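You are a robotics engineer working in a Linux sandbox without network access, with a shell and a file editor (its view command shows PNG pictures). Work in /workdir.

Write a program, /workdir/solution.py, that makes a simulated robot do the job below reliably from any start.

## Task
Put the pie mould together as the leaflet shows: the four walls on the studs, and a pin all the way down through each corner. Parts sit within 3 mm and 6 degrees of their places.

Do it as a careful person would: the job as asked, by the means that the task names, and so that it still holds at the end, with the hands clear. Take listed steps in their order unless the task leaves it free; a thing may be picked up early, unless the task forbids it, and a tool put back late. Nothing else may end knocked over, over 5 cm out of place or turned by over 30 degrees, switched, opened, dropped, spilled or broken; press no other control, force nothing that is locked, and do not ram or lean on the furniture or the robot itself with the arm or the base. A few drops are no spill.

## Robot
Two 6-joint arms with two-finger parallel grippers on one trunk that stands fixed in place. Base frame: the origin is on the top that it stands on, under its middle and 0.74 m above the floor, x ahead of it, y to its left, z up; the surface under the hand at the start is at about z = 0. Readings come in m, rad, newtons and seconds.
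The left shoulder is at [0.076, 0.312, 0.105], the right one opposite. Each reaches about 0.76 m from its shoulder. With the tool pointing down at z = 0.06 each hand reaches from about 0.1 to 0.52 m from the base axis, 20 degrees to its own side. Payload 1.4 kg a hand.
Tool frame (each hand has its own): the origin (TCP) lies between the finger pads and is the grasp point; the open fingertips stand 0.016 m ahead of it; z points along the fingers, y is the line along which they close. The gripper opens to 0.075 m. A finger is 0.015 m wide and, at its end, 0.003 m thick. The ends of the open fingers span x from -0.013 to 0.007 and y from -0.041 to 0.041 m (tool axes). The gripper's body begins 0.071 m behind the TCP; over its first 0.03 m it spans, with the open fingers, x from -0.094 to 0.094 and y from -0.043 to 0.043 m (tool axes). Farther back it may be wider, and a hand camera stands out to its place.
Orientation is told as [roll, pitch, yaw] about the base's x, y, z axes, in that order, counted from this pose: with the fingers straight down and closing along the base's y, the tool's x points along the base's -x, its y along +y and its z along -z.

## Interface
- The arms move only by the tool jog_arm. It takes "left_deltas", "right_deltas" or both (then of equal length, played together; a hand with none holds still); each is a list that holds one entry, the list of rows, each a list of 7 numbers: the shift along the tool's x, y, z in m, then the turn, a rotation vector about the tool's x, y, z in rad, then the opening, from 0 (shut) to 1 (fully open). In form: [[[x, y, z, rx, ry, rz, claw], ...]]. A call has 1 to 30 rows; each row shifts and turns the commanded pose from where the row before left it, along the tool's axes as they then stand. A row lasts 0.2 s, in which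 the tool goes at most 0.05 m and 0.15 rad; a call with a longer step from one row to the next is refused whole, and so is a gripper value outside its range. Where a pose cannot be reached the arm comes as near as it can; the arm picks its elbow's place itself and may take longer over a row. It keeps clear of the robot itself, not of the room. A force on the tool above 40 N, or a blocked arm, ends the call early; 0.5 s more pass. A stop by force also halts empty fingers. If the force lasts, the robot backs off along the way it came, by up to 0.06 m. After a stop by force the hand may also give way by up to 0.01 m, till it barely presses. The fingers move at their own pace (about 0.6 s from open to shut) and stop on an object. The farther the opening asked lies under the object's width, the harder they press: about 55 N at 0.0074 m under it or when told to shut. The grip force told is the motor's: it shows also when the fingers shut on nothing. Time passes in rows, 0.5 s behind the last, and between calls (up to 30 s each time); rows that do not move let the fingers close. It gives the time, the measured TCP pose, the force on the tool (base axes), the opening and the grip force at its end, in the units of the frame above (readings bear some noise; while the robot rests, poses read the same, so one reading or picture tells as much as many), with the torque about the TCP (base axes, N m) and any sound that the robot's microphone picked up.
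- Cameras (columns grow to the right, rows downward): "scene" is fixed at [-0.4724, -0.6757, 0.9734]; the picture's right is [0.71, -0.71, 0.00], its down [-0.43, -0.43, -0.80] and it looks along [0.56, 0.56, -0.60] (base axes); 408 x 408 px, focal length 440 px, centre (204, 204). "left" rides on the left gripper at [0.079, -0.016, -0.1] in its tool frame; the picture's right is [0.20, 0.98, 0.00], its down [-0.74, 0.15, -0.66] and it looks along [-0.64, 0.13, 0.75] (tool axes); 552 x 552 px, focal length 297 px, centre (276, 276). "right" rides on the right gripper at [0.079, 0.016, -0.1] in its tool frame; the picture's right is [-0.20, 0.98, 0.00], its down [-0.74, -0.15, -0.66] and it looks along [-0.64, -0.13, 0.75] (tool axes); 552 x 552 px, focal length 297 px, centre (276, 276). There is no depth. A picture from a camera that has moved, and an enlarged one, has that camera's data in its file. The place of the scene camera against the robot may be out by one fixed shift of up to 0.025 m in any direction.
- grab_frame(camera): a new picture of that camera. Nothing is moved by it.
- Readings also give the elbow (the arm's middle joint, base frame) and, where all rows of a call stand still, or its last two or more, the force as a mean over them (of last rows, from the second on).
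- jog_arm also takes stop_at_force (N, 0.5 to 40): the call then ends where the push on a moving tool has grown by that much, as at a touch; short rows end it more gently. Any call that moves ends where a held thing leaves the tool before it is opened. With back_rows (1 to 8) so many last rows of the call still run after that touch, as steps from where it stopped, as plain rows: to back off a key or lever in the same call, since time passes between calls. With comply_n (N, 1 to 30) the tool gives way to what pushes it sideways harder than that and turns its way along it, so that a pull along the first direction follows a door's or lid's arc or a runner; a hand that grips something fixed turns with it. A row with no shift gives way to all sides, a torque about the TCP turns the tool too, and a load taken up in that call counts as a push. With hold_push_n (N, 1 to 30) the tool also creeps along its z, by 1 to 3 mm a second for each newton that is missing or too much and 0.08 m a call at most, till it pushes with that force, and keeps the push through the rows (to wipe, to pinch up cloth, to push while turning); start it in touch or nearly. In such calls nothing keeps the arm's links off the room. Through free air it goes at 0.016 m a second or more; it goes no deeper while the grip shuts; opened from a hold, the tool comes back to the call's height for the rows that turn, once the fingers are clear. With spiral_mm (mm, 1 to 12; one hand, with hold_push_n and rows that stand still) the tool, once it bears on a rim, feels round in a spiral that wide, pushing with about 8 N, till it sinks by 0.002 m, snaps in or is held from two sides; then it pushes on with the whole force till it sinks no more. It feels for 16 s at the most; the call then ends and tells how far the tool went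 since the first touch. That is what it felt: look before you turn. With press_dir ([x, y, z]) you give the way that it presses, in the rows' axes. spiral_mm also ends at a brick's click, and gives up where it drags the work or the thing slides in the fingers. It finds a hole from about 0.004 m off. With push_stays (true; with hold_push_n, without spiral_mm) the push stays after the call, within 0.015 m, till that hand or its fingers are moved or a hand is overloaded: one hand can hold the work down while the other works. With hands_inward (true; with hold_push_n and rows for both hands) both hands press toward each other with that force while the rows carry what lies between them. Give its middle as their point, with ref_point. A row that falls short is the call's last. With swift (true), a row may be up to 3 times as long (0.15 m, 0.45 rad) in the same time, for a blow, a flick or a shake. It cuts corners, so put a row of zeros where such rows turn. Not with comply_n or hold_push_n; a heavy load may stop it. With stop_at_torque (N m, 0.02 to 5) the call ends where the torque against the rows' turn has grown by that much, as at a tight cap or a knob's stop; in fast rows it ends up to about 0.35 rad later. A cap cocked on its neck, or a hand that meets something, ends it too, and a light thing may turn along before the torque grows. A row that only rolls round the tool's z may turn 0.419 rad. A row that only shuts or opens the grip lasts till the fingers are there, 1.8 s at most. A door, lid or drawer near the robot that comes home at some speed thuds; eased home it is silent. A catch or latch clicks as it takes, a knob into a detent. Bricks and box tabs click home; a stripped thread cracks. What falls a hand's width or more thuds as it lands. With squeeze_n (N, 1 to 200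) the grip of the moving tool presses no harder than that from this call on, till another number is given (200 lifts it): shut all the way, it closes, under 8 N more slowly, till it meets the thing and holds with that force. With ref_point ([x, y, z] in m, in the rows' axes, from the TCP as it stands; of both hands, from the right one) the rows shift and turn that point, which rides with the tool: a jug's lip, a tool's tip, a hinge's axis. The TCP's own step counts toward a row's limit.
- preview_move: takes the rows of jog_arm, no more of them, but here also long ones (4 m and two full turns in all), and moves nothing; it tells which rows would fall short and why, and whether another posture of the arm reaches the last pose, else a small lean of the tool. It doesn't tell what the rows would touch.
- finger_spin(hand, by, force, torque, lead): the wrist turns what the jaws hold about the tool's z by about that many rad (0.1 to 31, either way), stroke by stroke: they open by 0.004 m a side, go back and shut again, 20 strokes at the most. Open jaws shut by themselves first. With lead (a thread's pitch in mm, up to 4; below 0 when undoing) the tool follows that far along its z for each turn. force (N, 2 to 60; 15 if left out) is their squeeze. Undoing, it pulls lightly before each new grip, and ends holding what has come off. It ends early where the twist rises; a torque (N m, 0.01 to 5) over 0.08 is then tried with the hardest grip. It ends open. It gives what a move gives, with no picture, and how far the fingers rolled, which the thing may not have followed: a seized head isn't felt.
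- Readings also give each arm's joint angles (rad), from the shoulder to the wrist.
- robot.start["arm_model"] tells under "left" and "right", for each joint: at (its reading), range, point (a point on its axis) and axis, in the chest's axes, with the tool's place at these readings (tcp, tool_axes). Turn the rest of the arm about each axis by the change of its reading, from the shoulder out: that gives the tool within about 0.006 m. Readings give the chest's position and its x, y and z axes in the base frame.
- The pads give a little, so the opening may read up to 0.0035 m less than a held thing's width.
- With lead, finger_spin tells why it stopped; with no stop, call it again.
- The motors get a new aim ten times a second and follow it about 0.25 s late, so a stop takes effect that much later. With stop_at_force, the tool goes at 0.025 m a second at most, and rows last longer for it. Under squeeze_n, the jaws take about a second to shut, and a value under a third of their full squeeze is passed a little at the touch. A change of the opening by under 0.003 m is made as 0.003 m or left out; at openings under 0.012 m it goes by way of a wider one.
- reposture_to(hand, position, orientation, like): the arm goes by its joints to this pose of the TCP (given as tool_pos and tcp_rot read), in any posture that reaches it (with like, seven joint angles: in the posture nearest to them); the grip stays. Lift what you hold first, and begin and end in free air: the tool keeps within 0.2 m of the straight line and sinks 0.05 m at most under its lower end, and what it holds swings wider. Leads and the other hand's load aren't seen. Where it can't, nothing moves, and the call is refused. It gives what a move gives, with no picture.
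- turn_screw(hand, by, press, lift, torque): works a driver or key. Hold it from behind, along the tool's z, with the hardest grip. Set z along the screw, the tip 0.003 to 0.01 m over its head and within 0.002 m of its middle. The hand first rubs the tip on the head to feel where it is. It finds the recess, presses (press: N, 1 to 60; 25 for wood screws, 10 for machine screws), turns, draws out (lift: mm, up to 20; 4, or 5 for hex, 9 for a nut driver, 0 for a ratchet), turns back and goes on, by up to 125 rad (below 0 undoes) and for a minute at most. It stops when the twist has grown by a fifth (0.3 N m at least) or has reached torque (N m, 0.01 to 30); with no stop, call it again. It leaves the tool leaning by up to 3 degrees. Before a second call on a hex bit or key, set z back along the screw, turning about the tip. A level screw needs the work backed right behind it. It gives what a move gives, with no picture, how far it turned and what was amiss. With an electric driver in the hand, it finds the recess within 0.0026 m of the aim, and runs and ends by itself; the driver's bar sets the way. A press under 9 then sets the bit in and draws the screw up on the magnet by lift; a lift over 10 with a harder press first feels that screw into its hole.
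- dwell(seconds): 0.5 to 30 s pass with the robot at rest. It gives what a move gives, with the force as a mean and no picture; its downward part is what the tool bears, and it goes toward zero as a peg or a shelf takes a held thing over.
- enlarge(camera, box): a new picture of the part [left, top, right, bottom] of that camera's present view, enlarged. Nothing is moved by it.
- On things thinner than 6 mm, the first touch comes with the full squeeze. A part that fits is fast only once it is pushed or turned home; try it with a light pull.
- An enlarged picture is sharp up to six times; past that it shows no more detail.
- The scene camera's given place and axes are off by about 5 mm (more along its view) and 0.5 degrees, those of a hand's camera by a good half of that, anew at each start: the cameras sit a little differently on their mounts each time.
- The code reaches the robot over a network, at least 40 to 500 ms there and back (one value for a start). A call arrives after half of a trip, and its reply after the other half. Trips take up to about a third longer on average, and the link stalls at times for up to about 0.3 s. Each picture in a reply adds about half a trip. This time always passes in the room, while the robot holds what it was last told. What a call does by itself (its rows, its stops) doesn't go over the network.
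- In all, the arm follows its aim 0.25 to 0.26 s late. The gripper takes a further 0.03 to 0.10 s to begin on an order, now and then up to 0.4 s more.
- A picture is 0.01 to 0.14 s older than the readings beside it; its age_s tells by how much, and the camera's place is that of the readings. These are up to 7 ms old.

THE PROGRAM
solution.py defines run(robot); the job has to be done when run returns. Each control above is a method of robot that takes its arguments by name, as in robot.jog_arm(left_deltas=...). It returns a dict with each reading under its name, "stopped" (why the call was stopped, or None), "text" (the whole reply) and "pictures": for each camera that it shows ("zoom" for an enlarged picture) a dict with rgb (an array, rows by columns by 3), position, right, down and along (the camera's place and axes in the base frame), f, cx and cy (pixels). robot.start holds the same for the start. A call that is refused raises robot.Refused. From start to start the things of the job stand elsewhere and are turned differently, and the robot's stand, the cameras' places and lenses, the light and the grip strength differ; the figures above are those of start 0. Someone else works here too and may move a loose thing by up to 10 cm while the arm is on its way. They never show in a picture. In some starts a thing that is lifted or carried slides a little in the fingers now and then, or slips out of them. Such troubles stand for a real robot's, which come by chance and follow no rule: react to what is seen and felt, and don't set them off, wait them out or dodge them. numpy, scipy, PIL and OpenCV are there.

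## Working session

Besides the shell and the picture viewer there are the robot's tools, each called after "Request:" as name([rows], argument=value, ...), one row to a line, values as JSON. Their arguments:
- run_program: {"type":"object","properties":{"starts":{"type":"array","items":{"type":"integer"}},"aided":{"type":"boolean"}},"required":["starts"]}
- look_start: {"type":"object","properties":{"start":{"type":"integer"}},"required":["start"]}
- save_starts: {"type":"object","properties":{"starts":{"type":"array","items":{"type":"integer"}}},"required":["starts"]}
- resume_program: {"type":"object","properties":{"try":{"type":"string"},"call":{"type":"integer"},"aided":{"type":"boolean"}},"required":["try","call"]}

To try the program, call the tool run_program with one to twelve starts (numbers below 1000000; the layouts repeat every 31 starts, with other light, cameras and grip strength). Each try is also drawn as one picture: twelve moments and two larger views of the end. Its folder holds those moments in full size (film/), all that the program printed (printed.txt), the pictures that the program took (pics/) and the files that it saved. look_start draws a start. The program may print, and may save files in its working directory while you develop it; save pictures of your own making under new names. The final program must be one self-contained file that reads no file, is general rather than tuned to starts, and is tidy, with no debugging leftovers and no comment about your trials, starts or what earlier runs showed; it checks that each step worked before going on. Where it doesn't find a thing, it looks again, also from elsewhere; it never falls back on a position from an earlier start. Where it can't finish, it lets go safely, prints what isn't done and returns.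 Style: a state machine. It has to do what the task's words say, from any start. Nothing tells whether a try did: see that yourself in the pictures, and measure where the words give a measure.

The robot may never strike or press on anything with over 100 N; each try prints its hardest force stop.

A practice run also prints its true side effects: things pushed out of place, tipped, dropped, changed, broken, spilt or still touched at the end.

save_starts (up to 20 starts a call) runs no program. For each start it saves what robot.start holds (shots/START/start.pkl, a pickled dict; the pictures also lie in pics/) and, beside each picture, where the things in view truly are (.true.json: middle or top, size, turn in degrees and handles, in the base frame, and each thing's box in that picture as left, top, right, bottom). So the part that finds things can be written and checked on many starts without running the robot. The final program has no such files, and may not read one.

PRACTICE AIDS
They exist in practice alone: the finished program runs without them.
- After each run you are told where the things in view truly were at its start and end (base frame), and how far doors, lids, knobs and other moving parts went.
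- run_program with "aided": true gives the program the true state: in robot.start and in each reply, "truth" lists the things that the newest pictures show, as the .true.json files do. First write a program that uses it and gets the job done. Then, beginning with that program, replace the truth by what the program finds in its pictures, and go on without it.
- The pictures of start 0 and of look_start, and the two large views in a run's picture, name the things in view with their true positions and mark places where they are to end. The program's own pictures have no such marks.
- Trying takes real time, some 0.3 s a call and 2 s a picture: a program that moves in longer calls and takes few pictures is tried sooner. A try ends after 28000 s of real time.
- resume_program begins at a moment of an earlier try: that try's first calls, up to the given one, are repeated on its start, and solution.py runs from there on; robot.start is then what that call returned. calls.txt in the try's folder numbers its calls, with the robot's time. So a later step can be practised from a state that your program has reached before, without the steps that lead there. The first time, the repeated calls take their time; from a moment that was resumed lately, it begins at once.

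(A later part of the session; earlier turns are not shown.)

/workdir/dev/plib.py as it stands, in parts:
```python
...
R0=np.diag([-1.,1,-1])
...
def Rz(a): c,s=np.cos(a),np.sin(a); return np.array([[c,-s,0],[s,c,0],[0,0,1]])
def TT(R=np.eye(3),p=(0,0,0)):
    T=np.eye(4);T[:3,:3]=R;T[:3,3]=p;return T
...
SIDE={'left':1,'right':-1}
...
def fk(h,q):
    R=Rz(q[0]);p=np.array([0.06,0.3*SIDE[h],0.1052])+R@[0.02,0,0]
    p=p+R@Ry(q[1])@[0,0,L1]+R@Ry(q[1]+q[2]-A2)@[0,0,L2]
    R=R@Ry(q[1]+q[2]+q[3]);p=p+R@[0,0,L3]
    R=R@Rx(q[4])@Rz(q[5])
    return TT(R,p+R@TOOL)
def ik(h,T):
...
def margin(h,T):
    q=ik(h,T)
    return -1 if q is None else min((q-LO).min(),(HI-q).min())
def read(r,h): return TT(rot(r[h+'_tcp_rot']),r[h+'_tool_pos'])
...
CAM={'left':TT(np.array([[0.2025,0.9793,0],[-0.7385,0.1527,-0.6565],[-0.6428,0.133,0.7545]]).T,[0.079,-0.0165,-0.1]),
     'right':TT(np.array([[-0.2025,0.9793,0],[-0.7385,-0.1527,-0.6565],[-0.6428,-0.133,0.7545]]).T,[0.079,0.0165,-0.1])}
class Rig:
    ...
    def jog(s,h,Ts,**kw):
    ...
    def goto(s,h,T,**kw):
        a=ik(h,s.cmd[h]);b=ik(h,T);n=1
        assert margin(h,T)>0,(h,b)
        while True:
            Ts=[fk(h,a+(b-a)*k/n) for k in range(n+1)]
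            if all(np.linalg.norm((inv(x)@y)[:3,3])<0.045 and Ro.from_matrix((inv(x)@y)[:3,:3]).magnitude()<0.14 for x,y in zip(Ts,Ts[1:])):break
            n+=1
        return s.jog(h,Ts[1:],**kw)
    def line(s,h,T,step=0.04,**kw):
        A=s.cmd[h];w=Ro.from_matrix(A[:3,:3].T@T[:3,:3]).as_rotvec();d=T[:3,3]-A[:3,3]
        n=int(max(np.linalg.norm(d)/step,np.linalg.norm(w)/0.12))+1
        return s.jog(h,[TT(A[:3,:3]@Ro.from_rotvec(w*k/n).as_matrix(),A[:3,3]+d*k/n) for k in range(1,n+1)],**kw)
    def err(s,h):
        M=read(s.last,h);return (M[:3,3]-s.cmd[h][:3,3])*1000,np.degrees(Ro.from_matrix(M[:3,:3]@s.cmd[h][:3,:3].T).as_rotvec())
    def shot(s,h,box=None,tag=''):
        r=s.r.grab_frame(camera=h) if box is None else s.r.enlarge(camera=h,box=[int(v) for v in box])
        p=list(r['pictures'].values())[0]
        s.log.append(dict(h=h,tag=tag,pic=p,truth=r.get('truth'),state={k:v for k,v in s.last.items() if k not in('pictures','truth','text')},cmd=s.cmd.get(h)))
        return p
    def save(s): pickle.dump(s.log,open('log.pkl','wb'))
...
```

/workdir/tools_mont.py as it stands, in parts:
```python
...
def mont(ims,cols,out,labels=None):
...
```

```bash
cd /workdir; cat dev/vis0.py; cat tools_mont.py
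```

```text
from plib import *
import cv2
cv2.setNumThreads(1)
MM=1e-3
def expm(v): return TT(Ro.from_rotvec(v[3:]).as_matrix(),v[:3])
def logm(T): return np.r_[T[:3,3],Ro.from_matrix(T[:3,:3]).as_rotvec()]
def tp(T,P): return P@T[:3,:3].T+T[:3,3]
class Shape:
    def __init__(s,step=3.):
        s.boxes=[];s.rods=[];s.holes=[];s.P=[];s.D=[];s.Rr=[];s.step=step;s.tag=[];s.name=''
    def add(s,P,D,r=0.):
        s.P.append(P*MM);s.D.append(np.broadcast_to(D,P.shape));s.Rr.append(np.full(len(P),r*MM));s.tag+= [s.name]*len(P)
    def line(s,a,b,r=0.,n=None):
        a=np.array(a,float);b=np.array(b,float);L=np.linalg.norm(b-a);n=n or max(1,int(L/s.step+0.37))
        s.add(a+np.outer((np.arange(n)+.5)/n,b-a),(b-a)/L,r)
    def circle(s,c,ax,r,n=14):
        t=np.arange(n)*2*np.pi/n+0.1;E=np.eye(3);u=E[(ax+1)%3];v=E[(ax+2)%3]
        s.add(np.array(c,float)+r*(np.outer(np.cos(t),u)+np.outer(np.sin(t),v)),np.outer(-np.sin(t),u)+np.outer(np.cos(t),v))
    def box(s,x,y,z,edges=True):
        B=np.sort(np.array([x,y,z],float),1);s.boxes.append(B.T*MM)
        if edges:
          for ax in range(3):
            i,j=(ax+1)%3,(ax+2)%3
            for p in B[i]:
                for q in B[j]:
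                    a=np.zeros(3);a[i]=p;a[j]=q;b=a.copy();a[ax],b[ax]=B[ax]
                    if B[ax,1]-B[ax,0]>3.3: s.line(a,b)
    def rod(s,c,ax,span,r,ends=(0,1),n=14):
        a=np.array(c,float);b=a.copy();a[ax],b[ax]=span
        s.rods.append((ax,a*MM,b*MM,r*MM));s.line(a,b,r);s.line(a,b,-r)
        for e in ends: s.circle((a,b)[e],ax,r,n)
    def done(s,keep=None):
        s.P,s.D,s.Rr=np.vstack(s.P),np.vstack(s.D),np.concatenate(s.Rr);s.tag=np.array(s.tag)
        if keep is None:
            a=np.cross(s.D,np.eye(3)[np.argmin(abs(s.D)+[2e-9,1e-9,0],1)]);a/=np.linalg.norm(a,axis=1)[:,None];b=np.cross(s.D,a)
            n=sum(s.inside(s.P+2e-4*(i*a+j*b)).astype(int) for i in(-1,1) for j in(-1,1))
            straight=np.abs(s.D).max(1)>1-1e-9
            keep=(s.Rr!=0)|~straight|(n%2==1)
        s.keep=keep;s.P,s.D,s.Rr,s.tag=s.P[keep],s.D[keep],s.Rr[keep],s.tag[keep];return s
    def inside(s,P):
        o=np.zeros(len(P),bool)
        for B in s.boxes:o|=((P>B[0])&(P<B[1])).all(1)
        for ax,a,b,r in s.rods:
            d=P-a;o|=(d[:,ax]>0)&(P[:,ax]<b[ax])&((d*d).sum(1)-d[:,ax]**2<r*r)
        return o
    def points(s,eye):
        n=np.cross(s.D,eye-s.P);n/=np.linalg.norm(n,axis=1)[:,None]+1e-12
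        return s.P+n*s.Rr[:,None]
    def hides(s,eye,P,gap=1.2e-4):
        d=P-eye;d=np.where(abs(d)<1e-9,1e-9,d);o=np.zeros(len(P),bool)
        for B in s.boxes:
            t0=(B[0]+gap-eye)/d;t1=(B[1]-gap-eye)/d
            lo=np.minimum(t0,t1).max(1);hi=np.maximum(t0,t1).min(1);o|=(lo<hi)&(lo<1)&(hi>0)
        for ax,a,b,r in s.rods:
            k=[i for i in range(3) if i!=ax];e=(eye-a)[k];A=(d[:,k]**2).sum(1);Bq=d[:,k]@e;q=Bq*Bq-A*(e@e-(r-gap)**2)
            w=np.sqrt(np.maximum(q,0));t0=(a[ax]+gap-eye[ax])/d[:,ax];t1=(b[ax]-gap-eye[ax])/d[:,ax]
            lo=np.maximum((-Bq-w)/A,np.minimum(t0,t1));hi=np.minimum((-Bq+w)/A,np.maximum(t0,t1));o|=(q>0)&(lo<hi)&(lo<1)&(hi>0)
        return o
class View:
    def __init__(s,pic,h=None):
        s.rgb=pic['rgb'];s.f=pic['f'];s.c=np.array([pic['cx'],pic['cy']])-0.5;s.h=h;s.n=s.rgb.shape[0]
        s.T=TT(Ro.from_matrix(np.c_[pic['right'],pic['down'],pic['along']]).as_matrix(),pic['position'])
        lab=cv2.cvtColor(s.rgb.astype(np.float32)/255,cv2.COLOR_RGB2Lab)*np.float32([1,1.3,1.3])
        s.lab=cv2.GaussianBlur(lab,(0,0),0.7);s.free=np.ones(s.rgb.shape[:2],bool);s._o={}
    def px(s,P): return P[...,:2]/np.maximum(P[...,2:],1e-4)*s.f+s.c
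    def ok(s,u,m=2):
        i=np.clip(np.round(u).astype(int),0,s.n-1)
        return ((u>m)&(u<s.n-1-m)).all(-1)&s.free[i[...,1],i[...,0]]
    def oriented(s,blur):
        if blur not in s._o:
            gx=cv2.Sobel(s.lab,cv2.CV_32F,1,0)/8;gy=cv2.Sobel(s.lab,cv2.CV_32F,0,1)/8
            xx,xy,yy=(gx*gx).sum(2),(gx*gy).sum(2),(gy*gy).sum(2);m=np.sqrt(np.hypot(xx-yy,2*xy))+1e-6;w=m*m/(m*m+16)*s.free
            c,sn=(xx-yy)/m**2*1,2*xy/m**2;O=[]
            for k in range(12):
                e=w*np.exp(3*(c*np.cos(k*np.pi/6)+sn*np.sin(k*np.pi/6)-1))
                e=cv2.dilate(e.astype(np.float32),np.ones((2*int(blur*.7)+1,)*2,np.uint8));O.append(cv2.GaussianBlur(e,(0,0),blur*.7))
            O=np.array(O);O-=O.mean(0)*0.7;O[:,[0,-1]]=0;O[:,:,[0,-1]]=0;s._o[blur]=O
        return s._o[blur]
def samples(v,sh,T,others=(),clip=True):
    """T: shape in the camera frame. Returns index, points, pixels, normals, pixel Jacobian wrt. a twist of the shape."""
    eye=inv(T)[:3,3];P=sh.points(eye);C=tp(T,P);u=v.px(C)
    k=np.flatnonzero((C[:,2]>0.02)&(v.ok(u) if clip else True));k=k[~sh.hides(eye,P[k])]
    for S,To in others:
        I=inv(To);k=k[~S.hides(I[:3,3],tp(I,C[k]))]
    P,C,u=P[k],C[k],u[k];A=np.zeros((len(k),2,3));A[:,0,0]=A[:,1,1]=1;A[:,:,2]=-C[:,:2]/C[:,2:];A*=v.f/C[:,2,None,None]
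    A=A@T[:3,:3];t=np.einsum('nij,nj->ni',A,sh.D[k]);ln=np.linalg.norm(t,axis=1)+1e-9;n=np.c_[-t[:,1],t[:,0]]/ln[:,None]
    J=np.concatenate([A,np.cross(P[:,None,:],A)],2)
    return k,P,u,n,J,np.minimum(1,ln*C[:,2]/v.f*1.2)
def profiles(v,u,n,R,st=0.5):
    r=np.arange(-R-st,R+1.5*st,st);t=np.c_[n[:,1],-n[:,0]];A=0
    for a in(-1.,0,1.):
        X=((u+a*t)[:,None]+r[None,:,None]*n[:,None]).astype(np.float32)
        A=A+cv2.remap(v.lab,X[...,0],X[...,1],cv2.INTER_LINEAR,borderMode=cv2.BORDER_REPLICATE)
    return r[1:-1],np.linalg.norm(A[:,2:]-A[:,:-2],axis=2)/(6*st)
def peaks(v,u,n,R,span):
    r,g=profiles(v,u,n,R);a,b,c=g[:,:-2],g[:,1:-1],g[:,2:]
    pk=(b>a)&(b>=c);off=r[1:-1]+0.25*(a-c)/np.minimum(a-2*b+c,-1e-6)*pk
    dn=n@u.T-(n*u).sum(1)[:,None];t=np.c_[n[:,1],-n[:,0]];dt=t@u.T-(t*u).sum(1)[:,None]
    near=(abs(n@n.T)>0.97)&(abs(dt)<0.6*span[:,None])&(abs(dn)>0.3+0.12*abs(dt))
    hi=np.where(near&(dn>0),dn,99).min(1)/2;lo=np.where(near&(dn<0),dn,-99).max(1)/2
    return off,pk*b*b/(b*b+9)*((off<hi[:,None])&(off>lo[:,None]))*np.clip(np.minimum(hi,-lo)/1.5,0.3,1)[:,None]
def coarse(v,sh,T,S,blur,rng,n=1500,others=()):
    k,P,u,nn,J,w=samples(v,sh,T,others,clip=False);q=np.arange(len(k))[::max(1,len(k)//160)]
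    u,nn,J,w=u[q],nn[q],J[q],w[q];O=v.oriented(blur);b=np.round(np.arctan2(nn[:,1],nn[:,0])*12/np.pi).astype(int)%12
    Lc=np.linalg.cholesky(S+1e-14*np.eye(6));Z=rng.standard_normal((n,6));Z[0]=0;JL=(J@Lc).reshape(-1,6).astype(np.float32)
    for sd in(0.35,0.2,0.1,0.05,0):
        U=np.clip(np.round(u+(Z.astype(np.float32)@JL.T).reshape(len(Z),-1,2)).astype(int),0,v.n-1)
        sc=O[b,U[...,1],U[...,0]]@w/w.sum()-0.003*(Z*Z).sum(1);top=Z[np.argsort(-sc)[:20]]
        Z=np.vstack([top,np.repeat(top,25,0)+sd*rng.standard_normal((500,6))])
    return T@expm(Lc@top[0]),sc.max()
def refine(v,sh,T,T0,S,sigs=(3,2,1.2,0.8),others=()):
    W=np.linalg.inv(S)
    for sg in sigs:
        k,P,u,n,J,w0=samples(v,sh,T,others)
        if len(k)<8:return T,np.zeros((6,6)),0,None
        off,st=peaks(v,u,n,int(3*sg+1),sh.step*MM*w0*v.f/tp(T,P)[:,2]);A=np.einsum('ni,nij->nj',n,J);d=np.zeros(6);e0=logm(inv(T0)@T)
        for it in range(4):
            p=st*np.exp(-0.5*((off-(A@d)[:,None])/sg)**2);ps=p.sum(1);w=w0*ps/(ps+0.15);y=(p*off).sum(1)/(ps+1e-9)
            H=(A.T*w)@A/(2*sg)**2;d=np.linalg.solve(H+W,(A.T*w)@y/(2*sg)**2-W@e0)
        T=T@expm(d)
    return T,H,(p.max(1)*w0).sum()/w0.sum(),(k,u,n,y,w)
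def draw(v,items,scale=1):
    im=cv2.resize(v.rgb[...,::-1].copy(),None,fx=scale,fy=scale,interpolation=cv2.INTER_CUBIC)
    for sh,T,col in items:
        k,P,u,n,J,w=samples(v,sh,T)
        for a,b in zip((u+.5)*scale-.5,n):
            t=np.array([b[1],-b[0]])*1.2;cv2.line(im,tuple(((a-t)*16).astype(int).tolist()),tuple(((a+t)*16).astype(int).tolist()),col,1,cv2.LINE_AA,4)
    return im
def view_cov(T,rot_sd,pos_sd):
    """covariance of a shape's twist caused by a turn and shift of the camera"""
    I=inv(T);e=I[:3,3];K=np.array([[0,-e[2],e[1]],[e[2],0,-e[0]],[-e[1],e[0],0]])
    G=np.block([[np.eye(3),K],[np.zeros((3,3)),np.eye(3)]])
    return G@np.diag([pos_sd**2]*3+[rot_sd**2]*3)@G.T
FP=dict(px=89.8,py=33.9,ph=10.0,h=6.5,sx=60.4,sy=46.5,ex=102.3,ey=16.2,sr=2.7,tr=2.0,sh=17.,ox=117.,oy=59.8)
def floor_shape(p=FP,keep=None):
    s=Shape(5.);s.name='plate';s.box((-p['ox'],p['ox']),(-p['oy'],p['oy']),(0,p['h']));s.name='panel'
    c=[(-1,-1),(1,-1),(1,1),(-1,1)]
    s.box((-p['px'],p['px']),(-p['py'],p['py']),(p['h'],p['ph']))
    s.name='stud'
    for i,j in c:
        for x,y in((p['sx'],p['sy']),(p['ex'],p['ey'])): s.rod((i*x,j*y,0),2,(p['h'],p['sh']-2.5),p['sr'],ends=());s.circle((i*x,j*y,p['sh']),2,p['tr'],8)
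    return s.done(keep)
SP=dict(a=35.,t=1.,H=60.3,rr=1.7,ry=0.3,ra=33.,fl=27.,fy=17.5,ft=3.,hx=16.,hy=11.,hr=3.75,kx=42.5,ky=7.,kr=6.5,ki=4.8,k0=31.,k1=62.,n0=32.,n1=39.,ny=2.2)
LP=dict(SP,a=92.,ra=92.,fl=78.,hx=60.,kx=98.,k0=0.,k1=30.,n0=87.,n1=95.)
def wall_shape(p,keep=None):
    s=Shape(3. if p['a']<50 else 4.)
    s.name='plate';s.box((-p['a'],p['a']),(-p['t'],p['t']),(0,p['H']))
    s.name='rim';s.rod((0,p['ry'],p['H']),0,(-p['ra'],p['ra']),p['rr'],ends=())
    s.name='flange';s.box((-p['fl'],p['fl']),(0,p['fy']),(0,p['ft']))
    for i in(-1,1):
        s.name='hole'
        for z in(0,p['ft']): s.circle((i*p['hx'],p['hy'],z),2,p['hr'])
        s.name='knuckle';s.rod((i*p['kx'],p['ky'],0),2,(p['k0'],p['k1']),p['kr'],n=18)
        s.name='mouth';s.circle((i*p['kx'],p['ky'],p['k1']),2,p['ki'])
        s.name='neck';s.box((i*p['n0'],i*p['n1']),(-p['t'],p['ny']),(p['k0'],p['k1']))
    return s.done(keep)
def truth_pose(t,sign=1):
    R=Rz(np.radians(t['yaw']))@Rx(sign*np.radians(t['tilt']))
    return TT(R,np.array(t['centre'])-R@[0,0.008,0.031])
import sys,numpy as np,cv2
def mont(ims,cols,out,labels=None):
    h=max(i.shape[0] for i in ims);w=max(i.shape[1] for i in ims)
    rows=(len(ims)+cols-1)//cols
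    M=np.zeros((rows*h,cols*w,3),np.uint8)
    for k,i in enumerate(ims):
        i=i.copy()
        if labels: cv2.putText(i,str(labels[k]),(5,20),0,0.6,(0,255,255),2)
        M[k//cols*h:k//cols*h+i.shape[0],k%cols*w:k%cols*w+i.shape[1]]=i
    cv2.imwrite(out,M)
```

View /workdir/start0/pics/000_scene.png

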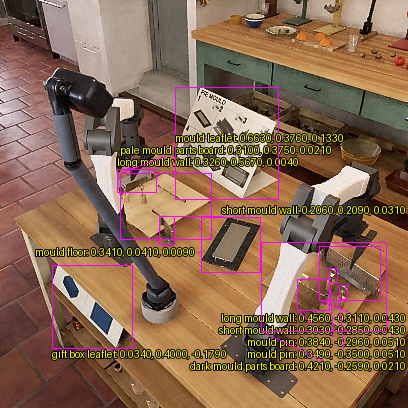

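View /workdir/start0/pics/000_left.png

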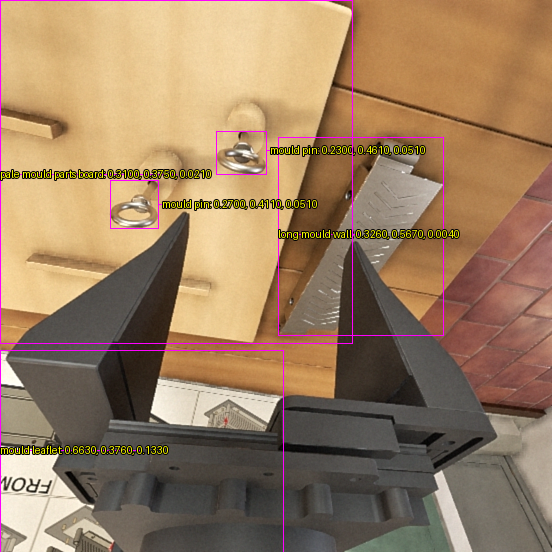

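```bash
cd /workdir; cat dev/p3.py; cat dev/cal4.py; cat dev/bundle0.py; cat dev/wall2.py; ls tmp runs shots/0 shots/0/pics; cat shots/0/pics/*scene.true.json
```

```text
def run(robot):
    g=Rig(robot);rng=np.random.default_rng(int(robot.start['pictures']['scene']['f']*10))
    try:
        F=[t for t in g.truth if t['name']=='mould floor']
        for h in SIDE:
            g.goto(h,fk(h,np.array([0,-0.2,1.57,1.48,0,0])))
        for h in SIDE:
            s=SIDE[h]
            for q1,sg in [(-0.8,-1),(-0.35,-1),(0.1,-1),(-0.1,1),(0.35,1),(0.8,1)]:
                g.goto(h,fk(h,np.array([q1*s,-0.2,1.57,1.48,-0.3*sg*s,1.57*sg*s])));g.shot(h,tag='survey')
            F=F or [t for l in g.log for t in l['truth'] if t['name']=='mould floor']
            c=np.array(F[0]['centre']);n=0
            g.goto(h,fk(h,np.array([0,-0.2,1.57,1.48,0,0])))
            for k in range(20000):
                q=np.array([-s*rng.uniform(0,1.05),rng.uniform(-0.3,0.9),rng.uniform(0.6,2.0),rng.uniform(0.3,1.5),rng.uniform(-0.7,0.7),rng.uniform(-2,2)])
                T=fk(h,q);C=T@CAM[h]
                if not(0.13<T[2,3]<0.2 and T[2,2]<-0.7 and C[2,3]>0.17 and T[0,3]<0.42 and T[0,3]>0.18):continue
                d=inv(C)@[*c,1];u=d[:2]/d[2]*297+276
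                if not(d[2]>0 and 150<u[0]<400 and 90<u[1]<200 and np.linalg.norm(d[:3])<0.3):continue
                a=ik(h,g.cmd[h])
                if min(fk(h,a+(q-a)*t)[2,3] for t in np.linspace(0,1,10))<0.12:continue
                g.goto(h,T);g.shot(h,tag='cal');n+=1
                if n==6:break
            g.goto(h,fk(h,np.array([0,-0.2,1.57,1.48,0,0])))
    finally: g.save()
import sys;sys.path.insert(0,'dev');sys.path.insert(0,'.')
from vis0 import *
from scipy.optimize import least_squares
from scipy.sparse import lil_matrix
O=[o for o in pickle.load(open('tmp/cal1.pkl','rb')) if o['q']>0.5]
S=sorted({o['s'] for o in O});print(len(O))
Ls={}
for s in S:
    L=pickle.load(open(f'runs/006_start{s}/log.pkl','rb'));Ls[s]=[(l['h'],ik(l['h'],l['cmd'])) for l in L]
def grav(h,q):
    # torques per unit of: forearm mass, hand mass
    def hts(q):
        T=fk(h,q);e=L1*np.cos(q[1]);w=e+L2*np.cos(q[1]+q[2]-A2)
        return np.array([0.6*e*0.5+0.9*(e+w)/2+0.4*w+0.9*(T[2,3]-(T[:3,:3]@[0.04,0,0.12])[2])])
    return np.array([(hts(q)-hts(q+1e-4*e))[0]/1e-4*9.81 for e in np.eye(6)])
for o in O:
    h=o['h'];o['qr']=ik(h,read(o['state'],h));o['g']=grav(h,o['qr']);o['e']=ik(h,o['cmd'])-o['qr']
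    prev=Ls[o['s']][o['i']-1][1] if o['i'] not in(0,6,12,18) else np.array([0,-0.2,1.57,1.48,0,0])
    o['dir']=np.tanh((ik(h,o['cmd'])-prev)/0.01)
    o['W']=np.linalg.cholesky(np.linalg.inv(np.linalg.inv(o['H']*4)+view_cov(o['T'],0.001,0.0003))).T
def model(o,G,a,fl,use):
    q=o['qr']+a[:6]+use[0]*G[:6]*o['g']+use[1]*G[6:12]*o['dir']+use[2]*G[12:18]*o['e']*100
    C=fk(o['h'],q)@CAM[o['h']]@expm(a[6:12]+use[3]*G[18+6*(o['h']=='left'):][:6]);TF=o['TF']@expm(np.array([fl[0],fl[1],G[30],0,0,fl[2]]))
    return inv(C)@TF
def run(use):
    n=31+len(S)*27
    def res(x):
        r=[]
        for o in O:
            b=x[31+S.index(o['s'])*27:][:27];r.append(o['W']@logm(inv(o['T'])@model(o,x[:31],b[12*(o['h']=='left'):][:12],b[24:],use)))
        pr=np.r_[[0.05]*31,np.tile(np.r_[np.tile([.05]*6+[.002]*3+[.005]*3,2),.0003,.0003,.005],len(S))]
        return np.r_[np.concatenate(r),x/pr]
    J=lil_matrix((len(O)*6+n,n))
    for i,o in enumerate(O):
        J[6*i:6*i+6,:31]=1;k=31+S.index(o['s'])*27;J[6*i:6*i+6,k+24:k+27]=1;k+=12*(o['h']=='left');J[6*i:6*i+6,k:k+12]=1
    for i in range(n):J[len(O)*6+i,i]=1
    from scipy.optimize._numdiff import approx_derivative
    x=np.zeros(n)
    for it in range(6):
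        r=res(x);A=approx_derivative(res,x,method='2-point',abs_step=1e-6,sparsity=J).toarray();w=np.ones(len(r))
        if it>1:w[:len(O)*6]=np.repeat(1/(1+(r[:len(O)*6].reshape(-1,6)**2).sum(1)/30),6)
        x=x-np.linalg.solve((A.T*w)@A,(A.T*w)@r)
    E=[]
    for o in O:
        b=x[31+S.index(o['s'])*27:][:27];Tm=model(o,x[:31],b[12*(o['h']=='left'):][:12],b[24:],use);E.append(logm(inv(o['T'])@Tm))
    E=np.array(E);print(use,'chi',np.median((res(x)[:len(O)*6].reshape(-1,6)**2).sum(1)),'floor-frame resid mm',np.median(abs(E[:,:3]),0)*1480,'deg',np.degrees(np.median(abs(E[:,3:]),0))*1.48)
    print('  grav',np.degrees(x[:6]),'dir',np.degrees(x[6:12]),'e',x[12:18]*100,'\n  camR',x[18:24],'camL',x[24:30],'z',x[30])
    return x
for use in [(0,0,0,1),(1,0,0,1),(1,1,0,1),(1,0,1,1),(1,1,1,1)]: x=run(use)
B=x[31:].reshape(-1,27);A=np.vstack([B[:,:12],B[:,12:24]]);print(np.c_[np.degrees(A[:,:6]),A[:,6:9]*1000,np.degrees(A[:,9:])].round(1))
print(np.array([o['g'] for o in O]).mean(0),np.array([o['g'] for o in O]).std(0))
from vis0 import *
def bundle(fn,p,free,obs,sigs=(1.5,1.2,1,0.8,0.8,0.8),prior=1.0,others=None):
    p=dict(p)
    for sg in sigs:
        sh=fn(p);dS=[]
        for k in free:
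            q=dict(p);q[k]+=1e-3;s2=fn(q,sh.keep);dS.append(s2)
        Hs=np.eye(len(free))/prior**2;bs=np.zeros(len(free));qs=[];res=[]
        for o in obs:
            v,T=o[0],o[1];z=max(1,v.f/297.3)**0.5
            T,H,q,m=refine(v,sh,T,T,np.diag([.003**2]*3+[.03**2]*3),(sg*z,sg*z));o[1]=T;qs.append(q)
            k,P,u,n,J,w0=samples(v,sh,T);off,st=peaks(v,u,n,int(3*sg*z+1),sh.step*MM*w0*v.f/tp(T,P)[:,2]);pp=st*np.exp(-.5*(off/sg/z)**2);ps=pp.sum(1);w=w0*ps/(ps+.15)/z**2;y=(pp*off).sum(1)/(ps+1e-9)
            A=np.einsum('ni,nij->nj',n,J);eye=inv(T)[:3,3]
            B=np.array([((v.px(tp(T,s2.points(eye)[k]))-u)*n).sum(1)/1e-3 for s2 in dS]).T
            AA=(A.T*w)@A+np.eye(6)*1;AB=(A.T*w)@B;G=np.linalg.solve(AA,AB)
            Hs+=(B.T*w)@B-AB.T@G;bs+=(B.T*w)@y-G.T@((A.T*w)@y);res.append(np.sqrt((w*y*y).sum()/w.sum()))
        d=np.linalg.solve(Hs,bs)
        for k,x in zip(free,d):p[k]+=x
        print('q %.3f rms %.3f'%(np.mean(qs),np.mean(res)),{k:round(float(p[k]),2) for k in free})
    print('sd',dict(zip(free,np.sqrt(np.diag(np.linalg.inv(Hs))).round(2).tolist())))
    return p
import sys;sys.path.insert(0,'dev');sys.path.insert(0,'.')
from bundle0 import *
from tools_mont import mont
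W=pickle.load(open('tmp/wall1.pkl','rb'));Ls={s:pickle.load(open(f'runs/005_start{s}/log.pkl','rb')) for s in(2,28)}
import vis0
ims=[];rng=np.random.default_rng(1)
for name,p in(('short mould wall',dict(SP,kr=6.,ky=6.5,kx=43,ki=4.4,hr=3.5,hy=10.5)),('long mould wall',dict(LP,kr=6.,ky=6.5,ki=4.4,kx=98.5,hr=3.5,hy=10.5))):
    obs=[[View(Ls[s][i+1]['pic']),T] for s,i,n,T in W if n==name]
    if name[0]=='l': obs+=[[View(Ls[s][i]['pic']),T] for s,i,n,T in W if n==name]
    free=[k for k in p if k not in('kx','t')]
    for rep in range(3):
        sh=wall_shape(p)
        for o in obs:
            o[1],sc=coarse(o[0],sh,o[1],np.diag([.002**2]*3+[.05**2,.02**2,.02**2]),2,rng,4000)
        p=bundle(wall_shape,p,free,obs,sigs=(2,1.5,1.2,1,1,.8,.8)[rep:],prior=.5)
    sh=wall_shape(p)
    ims+=[draw(o[0],[(sh,o[1],(0,255,0))]) for o in obs[:8 if name[0]=='s' else 4]]
mont(ims,4,'tmp/a.png')
runs:
003_start9
004_start9
005_start2
005_start28
006_start0
006_start1
006_start10
006_start19
006_start2
006_start25
006_start28
006_start3
006_start4
006_start5
006_start6
006_start9

shots/0:
pics
start.pkl

shots/0/pics:
000_left.json
000_left.png
000_left.true.json
000_right.json
000_right.png
000_right.true.json
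000_scene.json
000_scene.png
000_scene.true.json

tmp:
a.png
b.png
cal1.pkl
o.txt
sc0.png
sc1.png
sc2.png
truth.txt
w2.png
w28.png
wall1.pkl
z2.png
z28.png
{"time_s": 0.0, "things": [{"name": "mould floor", "centre": [0.341, 0.041, 0.009], "size": [0.234, 0.12, 0.017], "yaw": 22.0, "tilt": 0, "foot_top_z": [0.0, 0.017], "box": [201, 217, 260, 272]}, {"name": "long mould wall", "centre": [0.326, 0.567, 0.004], "size": [0.209, 0.019, 0.062], "yaw": 174.0, "tilt": 100, "foot_top_z": [-0.011, 0.019], "box": [117, 169, 156, 192]}, {"name": "short mould wall", "centre": [0.206, 0.209, 0.031], "size": [0.098, 0.019, 0.062], "yaw": -106.0, "tilt": 0, "foot_top_z": [0.0, 0.062], "box": [159, 216, 174, 244]}, {"name": "mould pin", "centre": [0.27, 0.411, 0.051], "size": [0.024, 0.01, 0.079], "yaw": -90.0, "tilt": 2, "foot_top_z": [0.012, 0.091]}, {"name": "mould pin", "centre": [0.23, 0.461, 0.051], "size": [0.024, 0.01, 0.079], "yaw": -90.0, "tilt": 2, "foot_top_z": [0.012, 0.091]}, {"name": "long mould wall", "centre": [0.456, -0.311, 0.043], "size": [0.209, 0.019, 0.062], "yaw": -98.0, "tilt": 0, "foot_top_z": [0.012, 0.074], "box": [319, 246, 380, 300]}, {"name": "short mould wall", "centre": [0.303, -0.285, 0.043], "size": [0.098, 0.019, 0.062], "yaw": 92.0, "tilt": 0, "foot_top_z": [0.012, 0.074], "box": [297, 279, 329, 310]}, {"name": "mould pin", "centre": [0.384, -0.296, 0.051], "size": [0.024, 0.01, 0.079], "yaw": -85.0, "tilt": 2, "foot_top_z": [0.012, 0.091], "box": [329, 268, 337, 282]}, {"name": "mould pin", "centre": [0.349, -0.35, 0.051], "size": [0.024, 0.01, 0.079], "yaw": -85.0, "tilt": 2, "foot_top_z": [0.012, 0.091], "box": [339, 285, 347, 299]}, {"name": "dark mould parts board", "centre": [0.421, -0.259, 0.021], "size": [0.26, 0.29, 0.042], "yaw": -85.0, "tilt":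 0, "foot_top_z": [0.0, 0.042], "box": [261, 242, 386, 331]}, {"name": "pale mould parts board", "centre": [0.31, 0.375, 0.021], "size": [0.26, 0.29, 0.042], "yaw": -90.0, "tilt": 0, "foot_top_z": [0.0, 0.042], "box": [120, 173, 211, 239]}, {"name": "mould leaflet", "centre": [0.663, 0.376, 0.133], "size": [0.42, 0.193, 0.265], "yaw": -95.0, "tilt": 0, "foot_top_z": [0.0, 0.265], "box": [175, 87, 278, 199]}, {"name": "gift box leaflet", "centre": [0.034, 0.4, -0.179], "size": [0.42, 0.193, 0.265], "yaw": -90.0, "tilt": 0, "foot_top_z": [-0.312, -0.047], "box": [52, 265, 132, 348]}]}
```

```bash
cd /workdir; python -c "
import pickle,cv2,numpy as np
from tools_mont import mont
for s in (2,28):
    L=pickle.load(open(f'runs/005_start{s}/log.pkl','rb'))
    print([(i,l['h'][0],l['tag'][:12],round(l['pic']['f'])) for i,l in enumerate(L)])
L=pickle.load(open(f'runs/005_start2/log.pkl','rb'));M=pickle.load(open(f'runs/005_start28/log.pkl','rb'))
mont([l['pic']['rgb'][...,::-1] for l in [L[1],L[5],L[9],L[13],M[13],M[7]]],3,'tmp/a.png')
"; cat tmp/truth.txt | head -70
```

```text
[(0, 'l', 'mould floor', 297), (1, 'l', 'mould floor', 594), (2, 'l', 'mould floor', 297), (3, 'l', 'mould floor', 594), (4, 'l', 'long mould w', 297), (5, 'l', 'long mould w', 497), (6, 'l', 'long mould w', 297), (7, 'l', 'long mould w', 497), (8, 'l', 'short mould ', 297), (9, 'l', 'short mould ', 1026), (10, 'l', 'short mould ', 297), (11, 'l', 'short mould ', 1026), (12, 'l', 'mould pin', 297), (13, 'l', 'mould pin', 1172), (14, 'r', 'long mould w', 297), (15, 'r', 'long mould w', 497), (16, 'r', 'short mould ', 297), (17, 'r', 'short mould ', 1026), (18, 'r', 'short mould ', 297), (19, 'r', 'short mould ', 1026)]
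[(0, 'l', 'mould floor', 297), (1, 'l', 'mould floor', 594), (2, 'l', 'mould floor', 297), (3, 'l', 'mould floor', 594), (4, 'l', 'long mould w', 297), (5, 'l', 'long mould w', 497), (6, 'l', 'long mould w', 297), (7, 'l', 'long mould w', 497), (8, 'l', 'short mould ', 297), (9, 'l', 'short mould ', 1026), (10, 'l', 'short mould ', 297), (11, 'l', 'short mould ', 1026), (12, 'l', 'mould pin', 297), (13, 'l', 'mould pin', 1172), (14, 'r', 'long mould w', 297), (15, 'r', 'long mould w', 497), (16, 'r', 'long mould w', 297), (17, 'r', 'long mould w', 497), (18, 'r', 'short mould ', 297), (19, 'r', 'short mould ', 1026), (20, 'r', 'short mould ', 297), (21, 'r', 'short mould ', 1026)]
== 0
   mould floor [0.341, 0.041, 0.009] [0.234, 0.12, 0.017] 22.0 0
   long mould wall [0.326, 0.567, 0.004] [0.209, 0.019, 0.062] 174.0 100
   short mould wall [0.206, 0.209, 0.031] [0.098, 0.019, 0.062] -106.0 0
   mould pin [0.27, 0.411, 0.051] [0.024, 0.01, 0.079] -90.0 2
   mould pin [0.23, 0.461, 0.051] [0.024, 0.01, 0.079] -90.0 2
   long mould wall [0.456, -0.311, 0.043] [0.209, 0.019, 0.062] -98.0 0
   short mould wall [0.303, -0.285, 0.043] [0.098, 0.019, 0.062] 92.0 0
   mould pin [0.384, -0.296, 0.051] [0.024, 0.01, 0.079] -85.0 2
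   mould pin [0.349, -0.35, 0.051] [0.024, 0.01, 0.079] -85.0 2
   dark mould parts board [0.421, -0.259, 0.021] [0.26, 0.29, 0.042] -85.0 0
   pale mould parts board [0.31, 0.375, 0.021] [0.26, 0.29, 0.042] -90.0 0
   mould leaflet [0.663, 0.376, 0.133] [0.42, 0.193, 0.265] -95.0 0
   gift box leaflet [0.034, 0.4, -0.179] [0.42, 0.193, 0.265] -90.0 0
== 1
   mould floor [0.264, 0.038, 0.009] [0.234, 0.12, 0.017] -135.0 0
   long mould wall [0.376, 0.323, 0.043] [0.209, 0.019, 0.062] -89.0 0
   short mould wall [0.441, 0.303, 0.043] [0.098, 0.019, 0.062] 60.0 0
   long mould wall [0.449, -0.221, 0.043] [0.209, 0.019, 0.062] 176.0 0
   short mould wall [0.457, -0.371, 0.043] [0.098, 0.019, 0.062] 36.0 0
   mould pin [0.289, -0.312, 0.051] [0.024, 0.01, 0.079] -107.0 2
   mould pin [0.237, -0.349, 0.051] [0.024, 0.01, 0.079] -107.0 2
   dark mould parts board [0.337, -0.291, 0.021] [0.26, 0.29, 0.042] -106.0 0
   pale mould parts board [0.326, 0.322, 0.021] [0.26, 0.29, 0.042] -89.0 0
   mould leaflet [0.646, 0.298, 0.133] [0.42, 0.193, 0.265] -94.0 0
   press leaflet [0.135, -0.369, -0.179] [0.42, 0.193, 0.265] 180.0 0
== 2
   mould floor [0.323, 0.038, 0.009] [0.234, 0.12, 0.017] 163.0 0
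   long mould wall [0.398, 0.336, 0.043] [0.209, 0.019, 0.062] -90.0 0
   short mould wall [0.428, 0.173, 0.031] [0.098, 0.019, 0.062] 176.0 0
   mould pin [0.27, 0.361, 0.051] [0.024, 0.01, 0.079] -90.0 2
   mould pin [0.23, 0.411, 0.051] [0.024, 0.01, 0.079] -90.0 2
   long mould wall [0.218, -0.255, 0.043] [0.209, 0.019, 0.062] 98.0 0
   short mould wall [0.402, -0.09, 0.007] [0.098, 0.019, 0.062] -156.0 95
   dark mould parts board [0.316, -0.298, 0.021] [0.26, 0.29, 0.042] -75.0 0
   pale mould parts board [0.31, 0.325, 0.021] [0.26, 0.29, 0.042] -90.0 0
   mould leaflet [0.609, 0.341, 0.133] [0.42, 0.193, 0.265] -92.0 0
   press leaflet [0.135, -0.369, -0.179] [0.42, 0.193, 0.265] 180.0 0
== 3
   mould floor [0.398, -0.053, 0.009] [0.234, 0.12, 0.017] 4.0 0
   long mould wall [0.426, 0.281, 0.043] [0.209, 0.019, 0.062] 72.0 0
   short mould wall [0.304, 0.16, 0.043] [0.098, 0.019, 0.062] -118.0 0
   mould pin [0.278, 0.314, 0.051] [0.024, 0.01, 0.079] -92.0 2
   mould pin [0.24, 0.366, 0.051] [0.024, 0.01, 0.079] -92.0 2
   long mould wall [0.419, -0.332, 0.043] [0.209, 0.019, 0.062] -75.0 0
   short mould wall [0.456, -0.205, 0.043] [0.098, 0.019, 0.062] 103.0 0
   mould pin [0.34, -0.387, 0.051] [0.024, 0.01, 0.079] -75.0 2
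   dark mould parts board [0.37, -0.344, 0.021] [0.26, 0.29, 0.042] -75.0 0
   pale mould parts board [0.316, 0.277, 0.021] [0.26, 0.29, 0.042] -92.0 0
   mould leaflet [0.6, 0.318, 0.133] [0.42, 0.193, 0.265] -86.0 0
```

View /workdir/tmp/a.png

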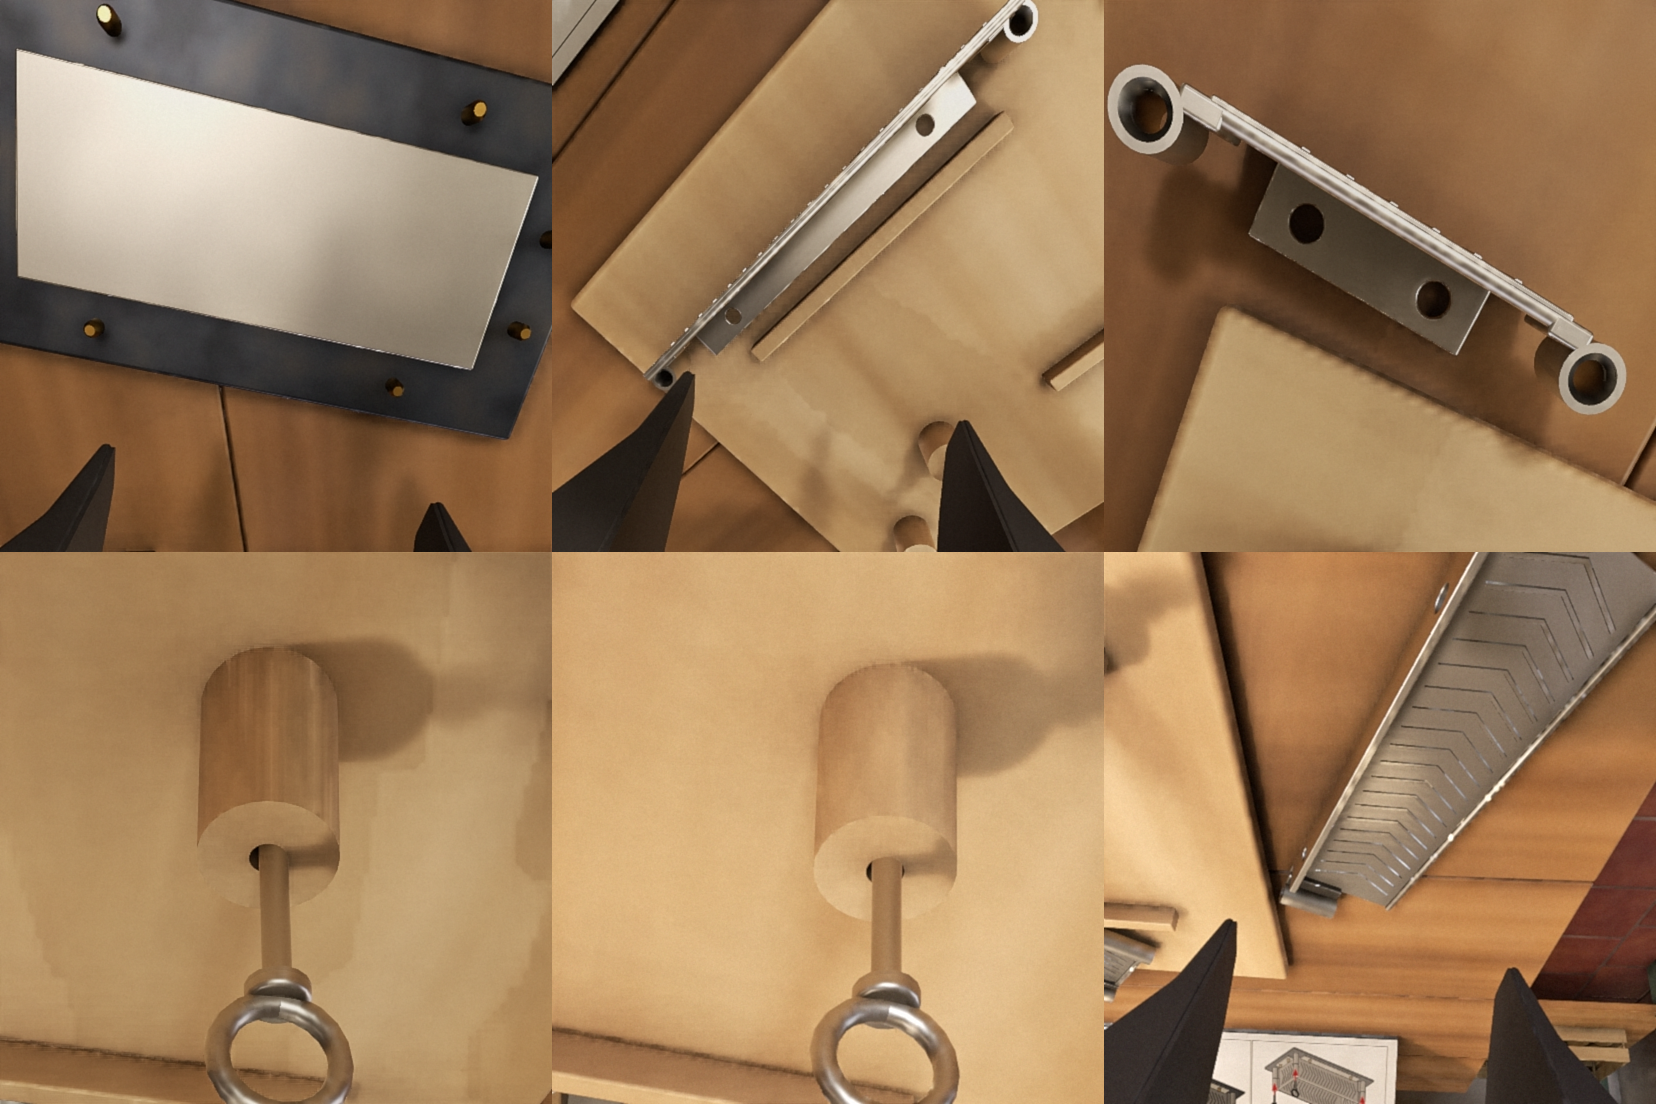

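```bash
cd /workdir; cat > dev/p4.py <<'EOF'
def look_at(h,target,d,dist):
    v=np.array([0,-150,297.3]);v/=np.linalg.norm(v);vt=CAM[h][:3,:3]@v
    Ra=Ro.align_vectors([d],[vt])[0].as_matrix();best=None
    for a in np.radians(np.arange(0,360,5)):
        R=Ro.from_rotvec(d*a).as_matrix()@Ra
        T=TT(R,np.array(target)-d*dist-R@CAM[h][:3,3]);m=margin(h,T)
        if m>0.05 and T[2,3]>0.13 and (best is None or m>best[0]):best=(m,T)
    return best and best[1]
def plan_views():
    rng=np.random.default_rng(0);out=[]
    for ax,sg in((1,1),(0,1),(0,-1),(2,-1)):
        for k in range(100000):
            q=np.array([rng.uniform(0.2,1.1),rng.uniform(-0.3,0.9),rng.uniform(0.6,2.0),rng.uniform(-1.5,1.5),rng.uniform(-1,1),rng.uniform(-2,2)])
            T=fk('right',q)
            if not(0.16<T[2,3]<0.3 and 0.25<T[0,3]<0.4 and -0.15<T[1,3]<-0.05):continue
            d=T[:3,ax]*sg
            if d[1]>-0.6:continue
            V=look_at('left',(T@[-0.02,0,-0.06,1])[:3],d,0.3)
            if V is not None and V[0,3]<0.42:out.append((T,V));break
    return out
def run(robot):
    g=Rig(robot);home=np.array([0,-0.2,1.57,1.48,0,0])
    try:
        for h in SIDE: g.goto(h,fk(h,home))
        for h in SIDE:
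            g.goto(h,fk(h,np.array([-0.7*SIDE[h],0.3,1.3,1.2,0,0])))
            for o in(1,0.6,0.3,0.1,0.):
                g.grip[h]=o;g.jog(h,[g.cmd[h]]*4);print(h,o,g.last[h+'_grip_width'],g.last[h+'_gripper_force']);g.shot(h,tag='fing')
                if o in(0.3,0.):g.shot(h,[206,165,346,305],tag='fingz')
            g.grip[h]=1.;g.goto(h,fk(h,home))
        for T,V in plan_views():
            g.goto('right',T);g.goto('left',V)
            for o in(1.,0.):
                g.grip['right']=o;g.jog('right',[g.cmd['right']]*3);g.shot('left',[156,10,396,250],tag='other')
            g.shot('left',tag='other');g.goto('left',fk('left',home))
        h='right';g.goto(h,fk(h,home))
        F=[t for t in g.truth if t['name']=='mould floor'][0]['centre']
        T=TT(Rz(0.8)@R0,[F[0],F[1],0.12]);g.goto(h,T);T=TT(Rz(0.8)@R0,[F[0],F[1],0.07]);g.line(h,T)
        def show(tag):
            e=g.err(h);print(tag,'read',((read(g.last,h)[:3,3]-T[:3,3])*1000).round(1),'cmd',((g.cmd[h][:3,3]-T[:3,3])*1000).round(1),e[1].round(2),'F',g.last[h+'_contact_force'],g.last['stopped'],g.last['time_s'])
        show('0')
        for ax in range(3):
            for d in(1,1,1,1,-1,-1,-1,-1,-1,-1,2):
                g.line(h,TT(p=np.eye(3)[ax]*d*0.001)@g.cmd[h]);show(f'{ax} {d}')
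        g.line(h,TT(p=[0,0,-0.07])@g.cmd[h],step=0.005,stop_at_force=6);show('touch');print(g.last['text']);g.shot(h,tag='touch')
        g.jog(h,[g.cmd[h]]*3);show('still')
        g.line(h,TT(p=[0,0,0.02])@g.cmd[h],step=0.005);show('up20')
        g.line(h,TT(p=[0,0,0.02])@g.cmd[h],step=0.005);show('up20')
    finally: g.save()
EOF
cat dev/plib.py dev/p4.py > solution.py; python -c "
exec(open('solution.py').read())
for T,V in plan_views(): print(T[:3,3],T[:3,2],V[:3,3],V[:3,2],ik('left',V))
"
```

```text
[ 0.2796 -0.1187  0.1818] [ 0.3254 -0.2034 -0.9235] [0.2303 0.0852 0.2381] [ 0.0343 -0.9993 -0.0139] [-0.3715 -0.9064  2.7139 -0.2013  1.1647  0.9764]
[ 0.3848 -0.1086  0.2946] [ 0.8241  0.1687 -0.5407] [0.2627 0.0774 0.3481] [ 0.3448 -0.9342 -0.0912] [-0.5353 -0.7069  2.0839  0.3113  0.6785  0.4932]
[ 0.3396 -0.0965  0.208 ] [ 0.4227 -0.0709 -0.9035] [0.2214 0.0523 0.2629] [ 0.5424 -0.8377  0.0643] [-1.0466 -0.9626  2.6355 -0.1665 -0.0503  0.1681]
[ 0.3015 -0.1126  0.2695] [ 0.1695  0.8871 -0.4293] [0.3104 0.0257 0.2716] [-0.0485 -0.972   0.2298] [-0.4252 -0.1507  2.5557 -1.4064  1.1325  0.2086]
```

Request:
run_program(starts=[1,3], aided=true)

```text
start 1: the program crashed; ended at 103 s after 63 calls; force stops 0; side effects: none; picture: runs/007_start1/film.png
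truly, at the start (base frame, m): mould floor middle [0.264, 0.038, 0.009], turned -135.0 degrees; long mould wall middle [0.376, 0.323, 0.043], turned -89.0 degrees; short mould wall middle [0.441, 0.303, 0.043], turned 60.0 degrees; long mould wall middle [0.449, -0.221, 0.043], turned 176.0 degrees; short mould wall middle [0.457, -0.371, 0.043], turned 36.0 degrees; mould pin middle [0.289, -0.312, 0.051], turned -107.0 degrees; mould pin middle [0.237, -0.349, 0.051], turned -107.0 degrees; dark mould parts board middle [0.337, -0.291, 0.021], turned -106.0 degrees; pale mould parts board middle [0.326, 0.322, 0.021], turned -89.0 degrees; mould leaflet middle [0.646, 0.298, 0.133], turned -94.0 degrees; press leaflet middle [0.135, -0.369, -0.179], turned 180.0 degrees
truly, at the end (base frame, m): mould floor middle [0.264, 0.038, 0.009], turned -135.0 degrees; long mould wall middle [0.376, 0.323, 0.043], turned -89.0 degrees; short mould wall middle [0.441, 0.303, 0.043], turned 60.0 degrees; long mould wall middle [0.449, -0.221, 0.043], turned 176.0 degrees; short mould wall middle [0.457, -0.371, 0.043], turned 36.0 degrees; mould pin middle [0.289, -0.312, 0.051], turned -107.0 degrees; mould pin middle [0.237, -0.349, 0.051], turned -107.0 degrees; dark mould parts board middle [0.337, -0.291, 0.021], turned -106.0 degrees; pale mould parts board middle [0.326, 0.322, 0.021], turned -89.0 degrees; mould leaflet middle [0.646, 0.298, 0.133], turned -94.0 degrees
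left 1 0.075 0.0
left 0.6 0.045 0.1
left 0.3 0.0229 0.0
left 0.1 0.0081 0.0
left 0.0 0.0 42.8
right 1 0.075 0.0
right 0.6 0.045 0.0
right 0.3 0.0229 0.1
right 0.1 0.0081 0.1
right 0.0 0.0 43.2
Traceback (most recent call last):
  File "solution.py", line 125, in run
    T=TT(Rz(0.8)@R0,[F[0],F[1],0.12]);g.goto(h,T);T=TT(Rz(0.8)@R0,[F[0],F[1],0.07]);g.line(h,T)
                                      ~~~~~~^^^^^
  File "solution.py", line 56, in goto
    assert margin(h,T)>0,(h,b)
           ^^^^^^^^^^^^^
AssertionError: ('right', array([ 1.0051,  0.7069,  0.8869,  1.5478, -0.    ,  0.2051]))

start 3: the program crashed; ended at 129 s after 63 calls; force stops 0; side effects: none; picture: runs/007_start3/film.png
truly, at the start (base frame, m): mould floor middle [0.398, -0.053, 0.009], turned 4.0 degrees; long mould wall middle [0.426, 0.281, 0.043], turned 72.0 degrees; short mould wall middle [0.304, 0.16, 0.043], turned -118.0 degrees; mould pin middle [0.278, 0.314, 0.051], turned -92.0 degrees; mould pin middle [0.24, 0.366, 0.051], turned -92.0 degrees; long mould wall middle [0.419, -0.332, 0.043], turned -75.0 degrees; short mould wall middle [0.456, -0.205, 0.043], turned 103.0 degrees; mould pin middle [0.34, -0.387, 0.051], turned -75.0 degrees; dark mould parts board middle [0.37, -0.344, 0.021], turned -75.0 degrees; pale mould parts board middle [0.316, 0.277, 0.021], turned -92.0 degrees; mould leaflet middle [0.6, 0.318, 0.133], turned -86.0 degrees; blue gift box right lid wing middle [0.45, 0.22, -0.31], turned to 0.0 degrees (shut 90.0, open 0.0)
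truly, at the end (base frame, m): mould floor middle [0.398, -0.053, 0.009], turned 4.0 degrees; long mould wall middle [0.426, 0.281, 0.043], turned 72.0 degrees; short mould wall middle [0.304, 0.16, 0.043], turned -118.0 degrees; mould pin middle [0.278, 0.314, 0.051], turned -92.0 degrees; mould pin middle [0.24, 0.366, 0.051], turned -92.0 degrees; long mould wall middle [0.419, -0.332, 0.043], turned -75.0 degrees; short mould wall middle [0.456, -0.205, 0.043], turned 103.0 degrees; mould pin middle [0.34, -0.387, 0.051], turned -75.0 degrees; mould pin middle [0.314, -0.446, 0.051], turned -75.0 degrees; pale mould parts board middle [0.316, 0.277, 0.021], turned -92.0 degrees; dark mould parts board middle [0.37, -0.344, 0.021], turned -75.0 degrees; mould leaflet middle [0.6, 0.318, 0.133], turned -86.0 degrees
truly, parts that move: blue gift box right lid wing turns from 90 (shut) to 0 (open) degrees: 0 at the start, 0 to 0 on the way, 0 at the end
left 1 0.0749 0.1
left 0.6 0.0449 0.2
left 0.3 0.023 0.1
left 0.1 0.0082 0.1
left 0.0 0.0 41.2
right 1 0.0749 0.2
right 0.6 0.0449 0.1
right 0.3 0.023 0.0
right 0.1 0.0082 0.0
right 0.0 0.0 40.8
Traceback (most recent call last):
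  File "solution.py", line 125, in run
    T=TT(Rz(0.8)@R0,[F[0],F[1],0.12]);g.goto(h,T);T=TT(Rz(0.8)@R0,[F[0],F[1],0.07]);g.line(h,T)
                                      ~~~~~~^^^^^
  File "solution.py", line 56, in goto
    assert margin(h,T)>0,(h,b)
           ^^^^^^^^^^^^^
AssertionError: ('right', array([ 0.6471,  0.9001,  0.5416,  1.6998, -0.    , -0.1529]))
```

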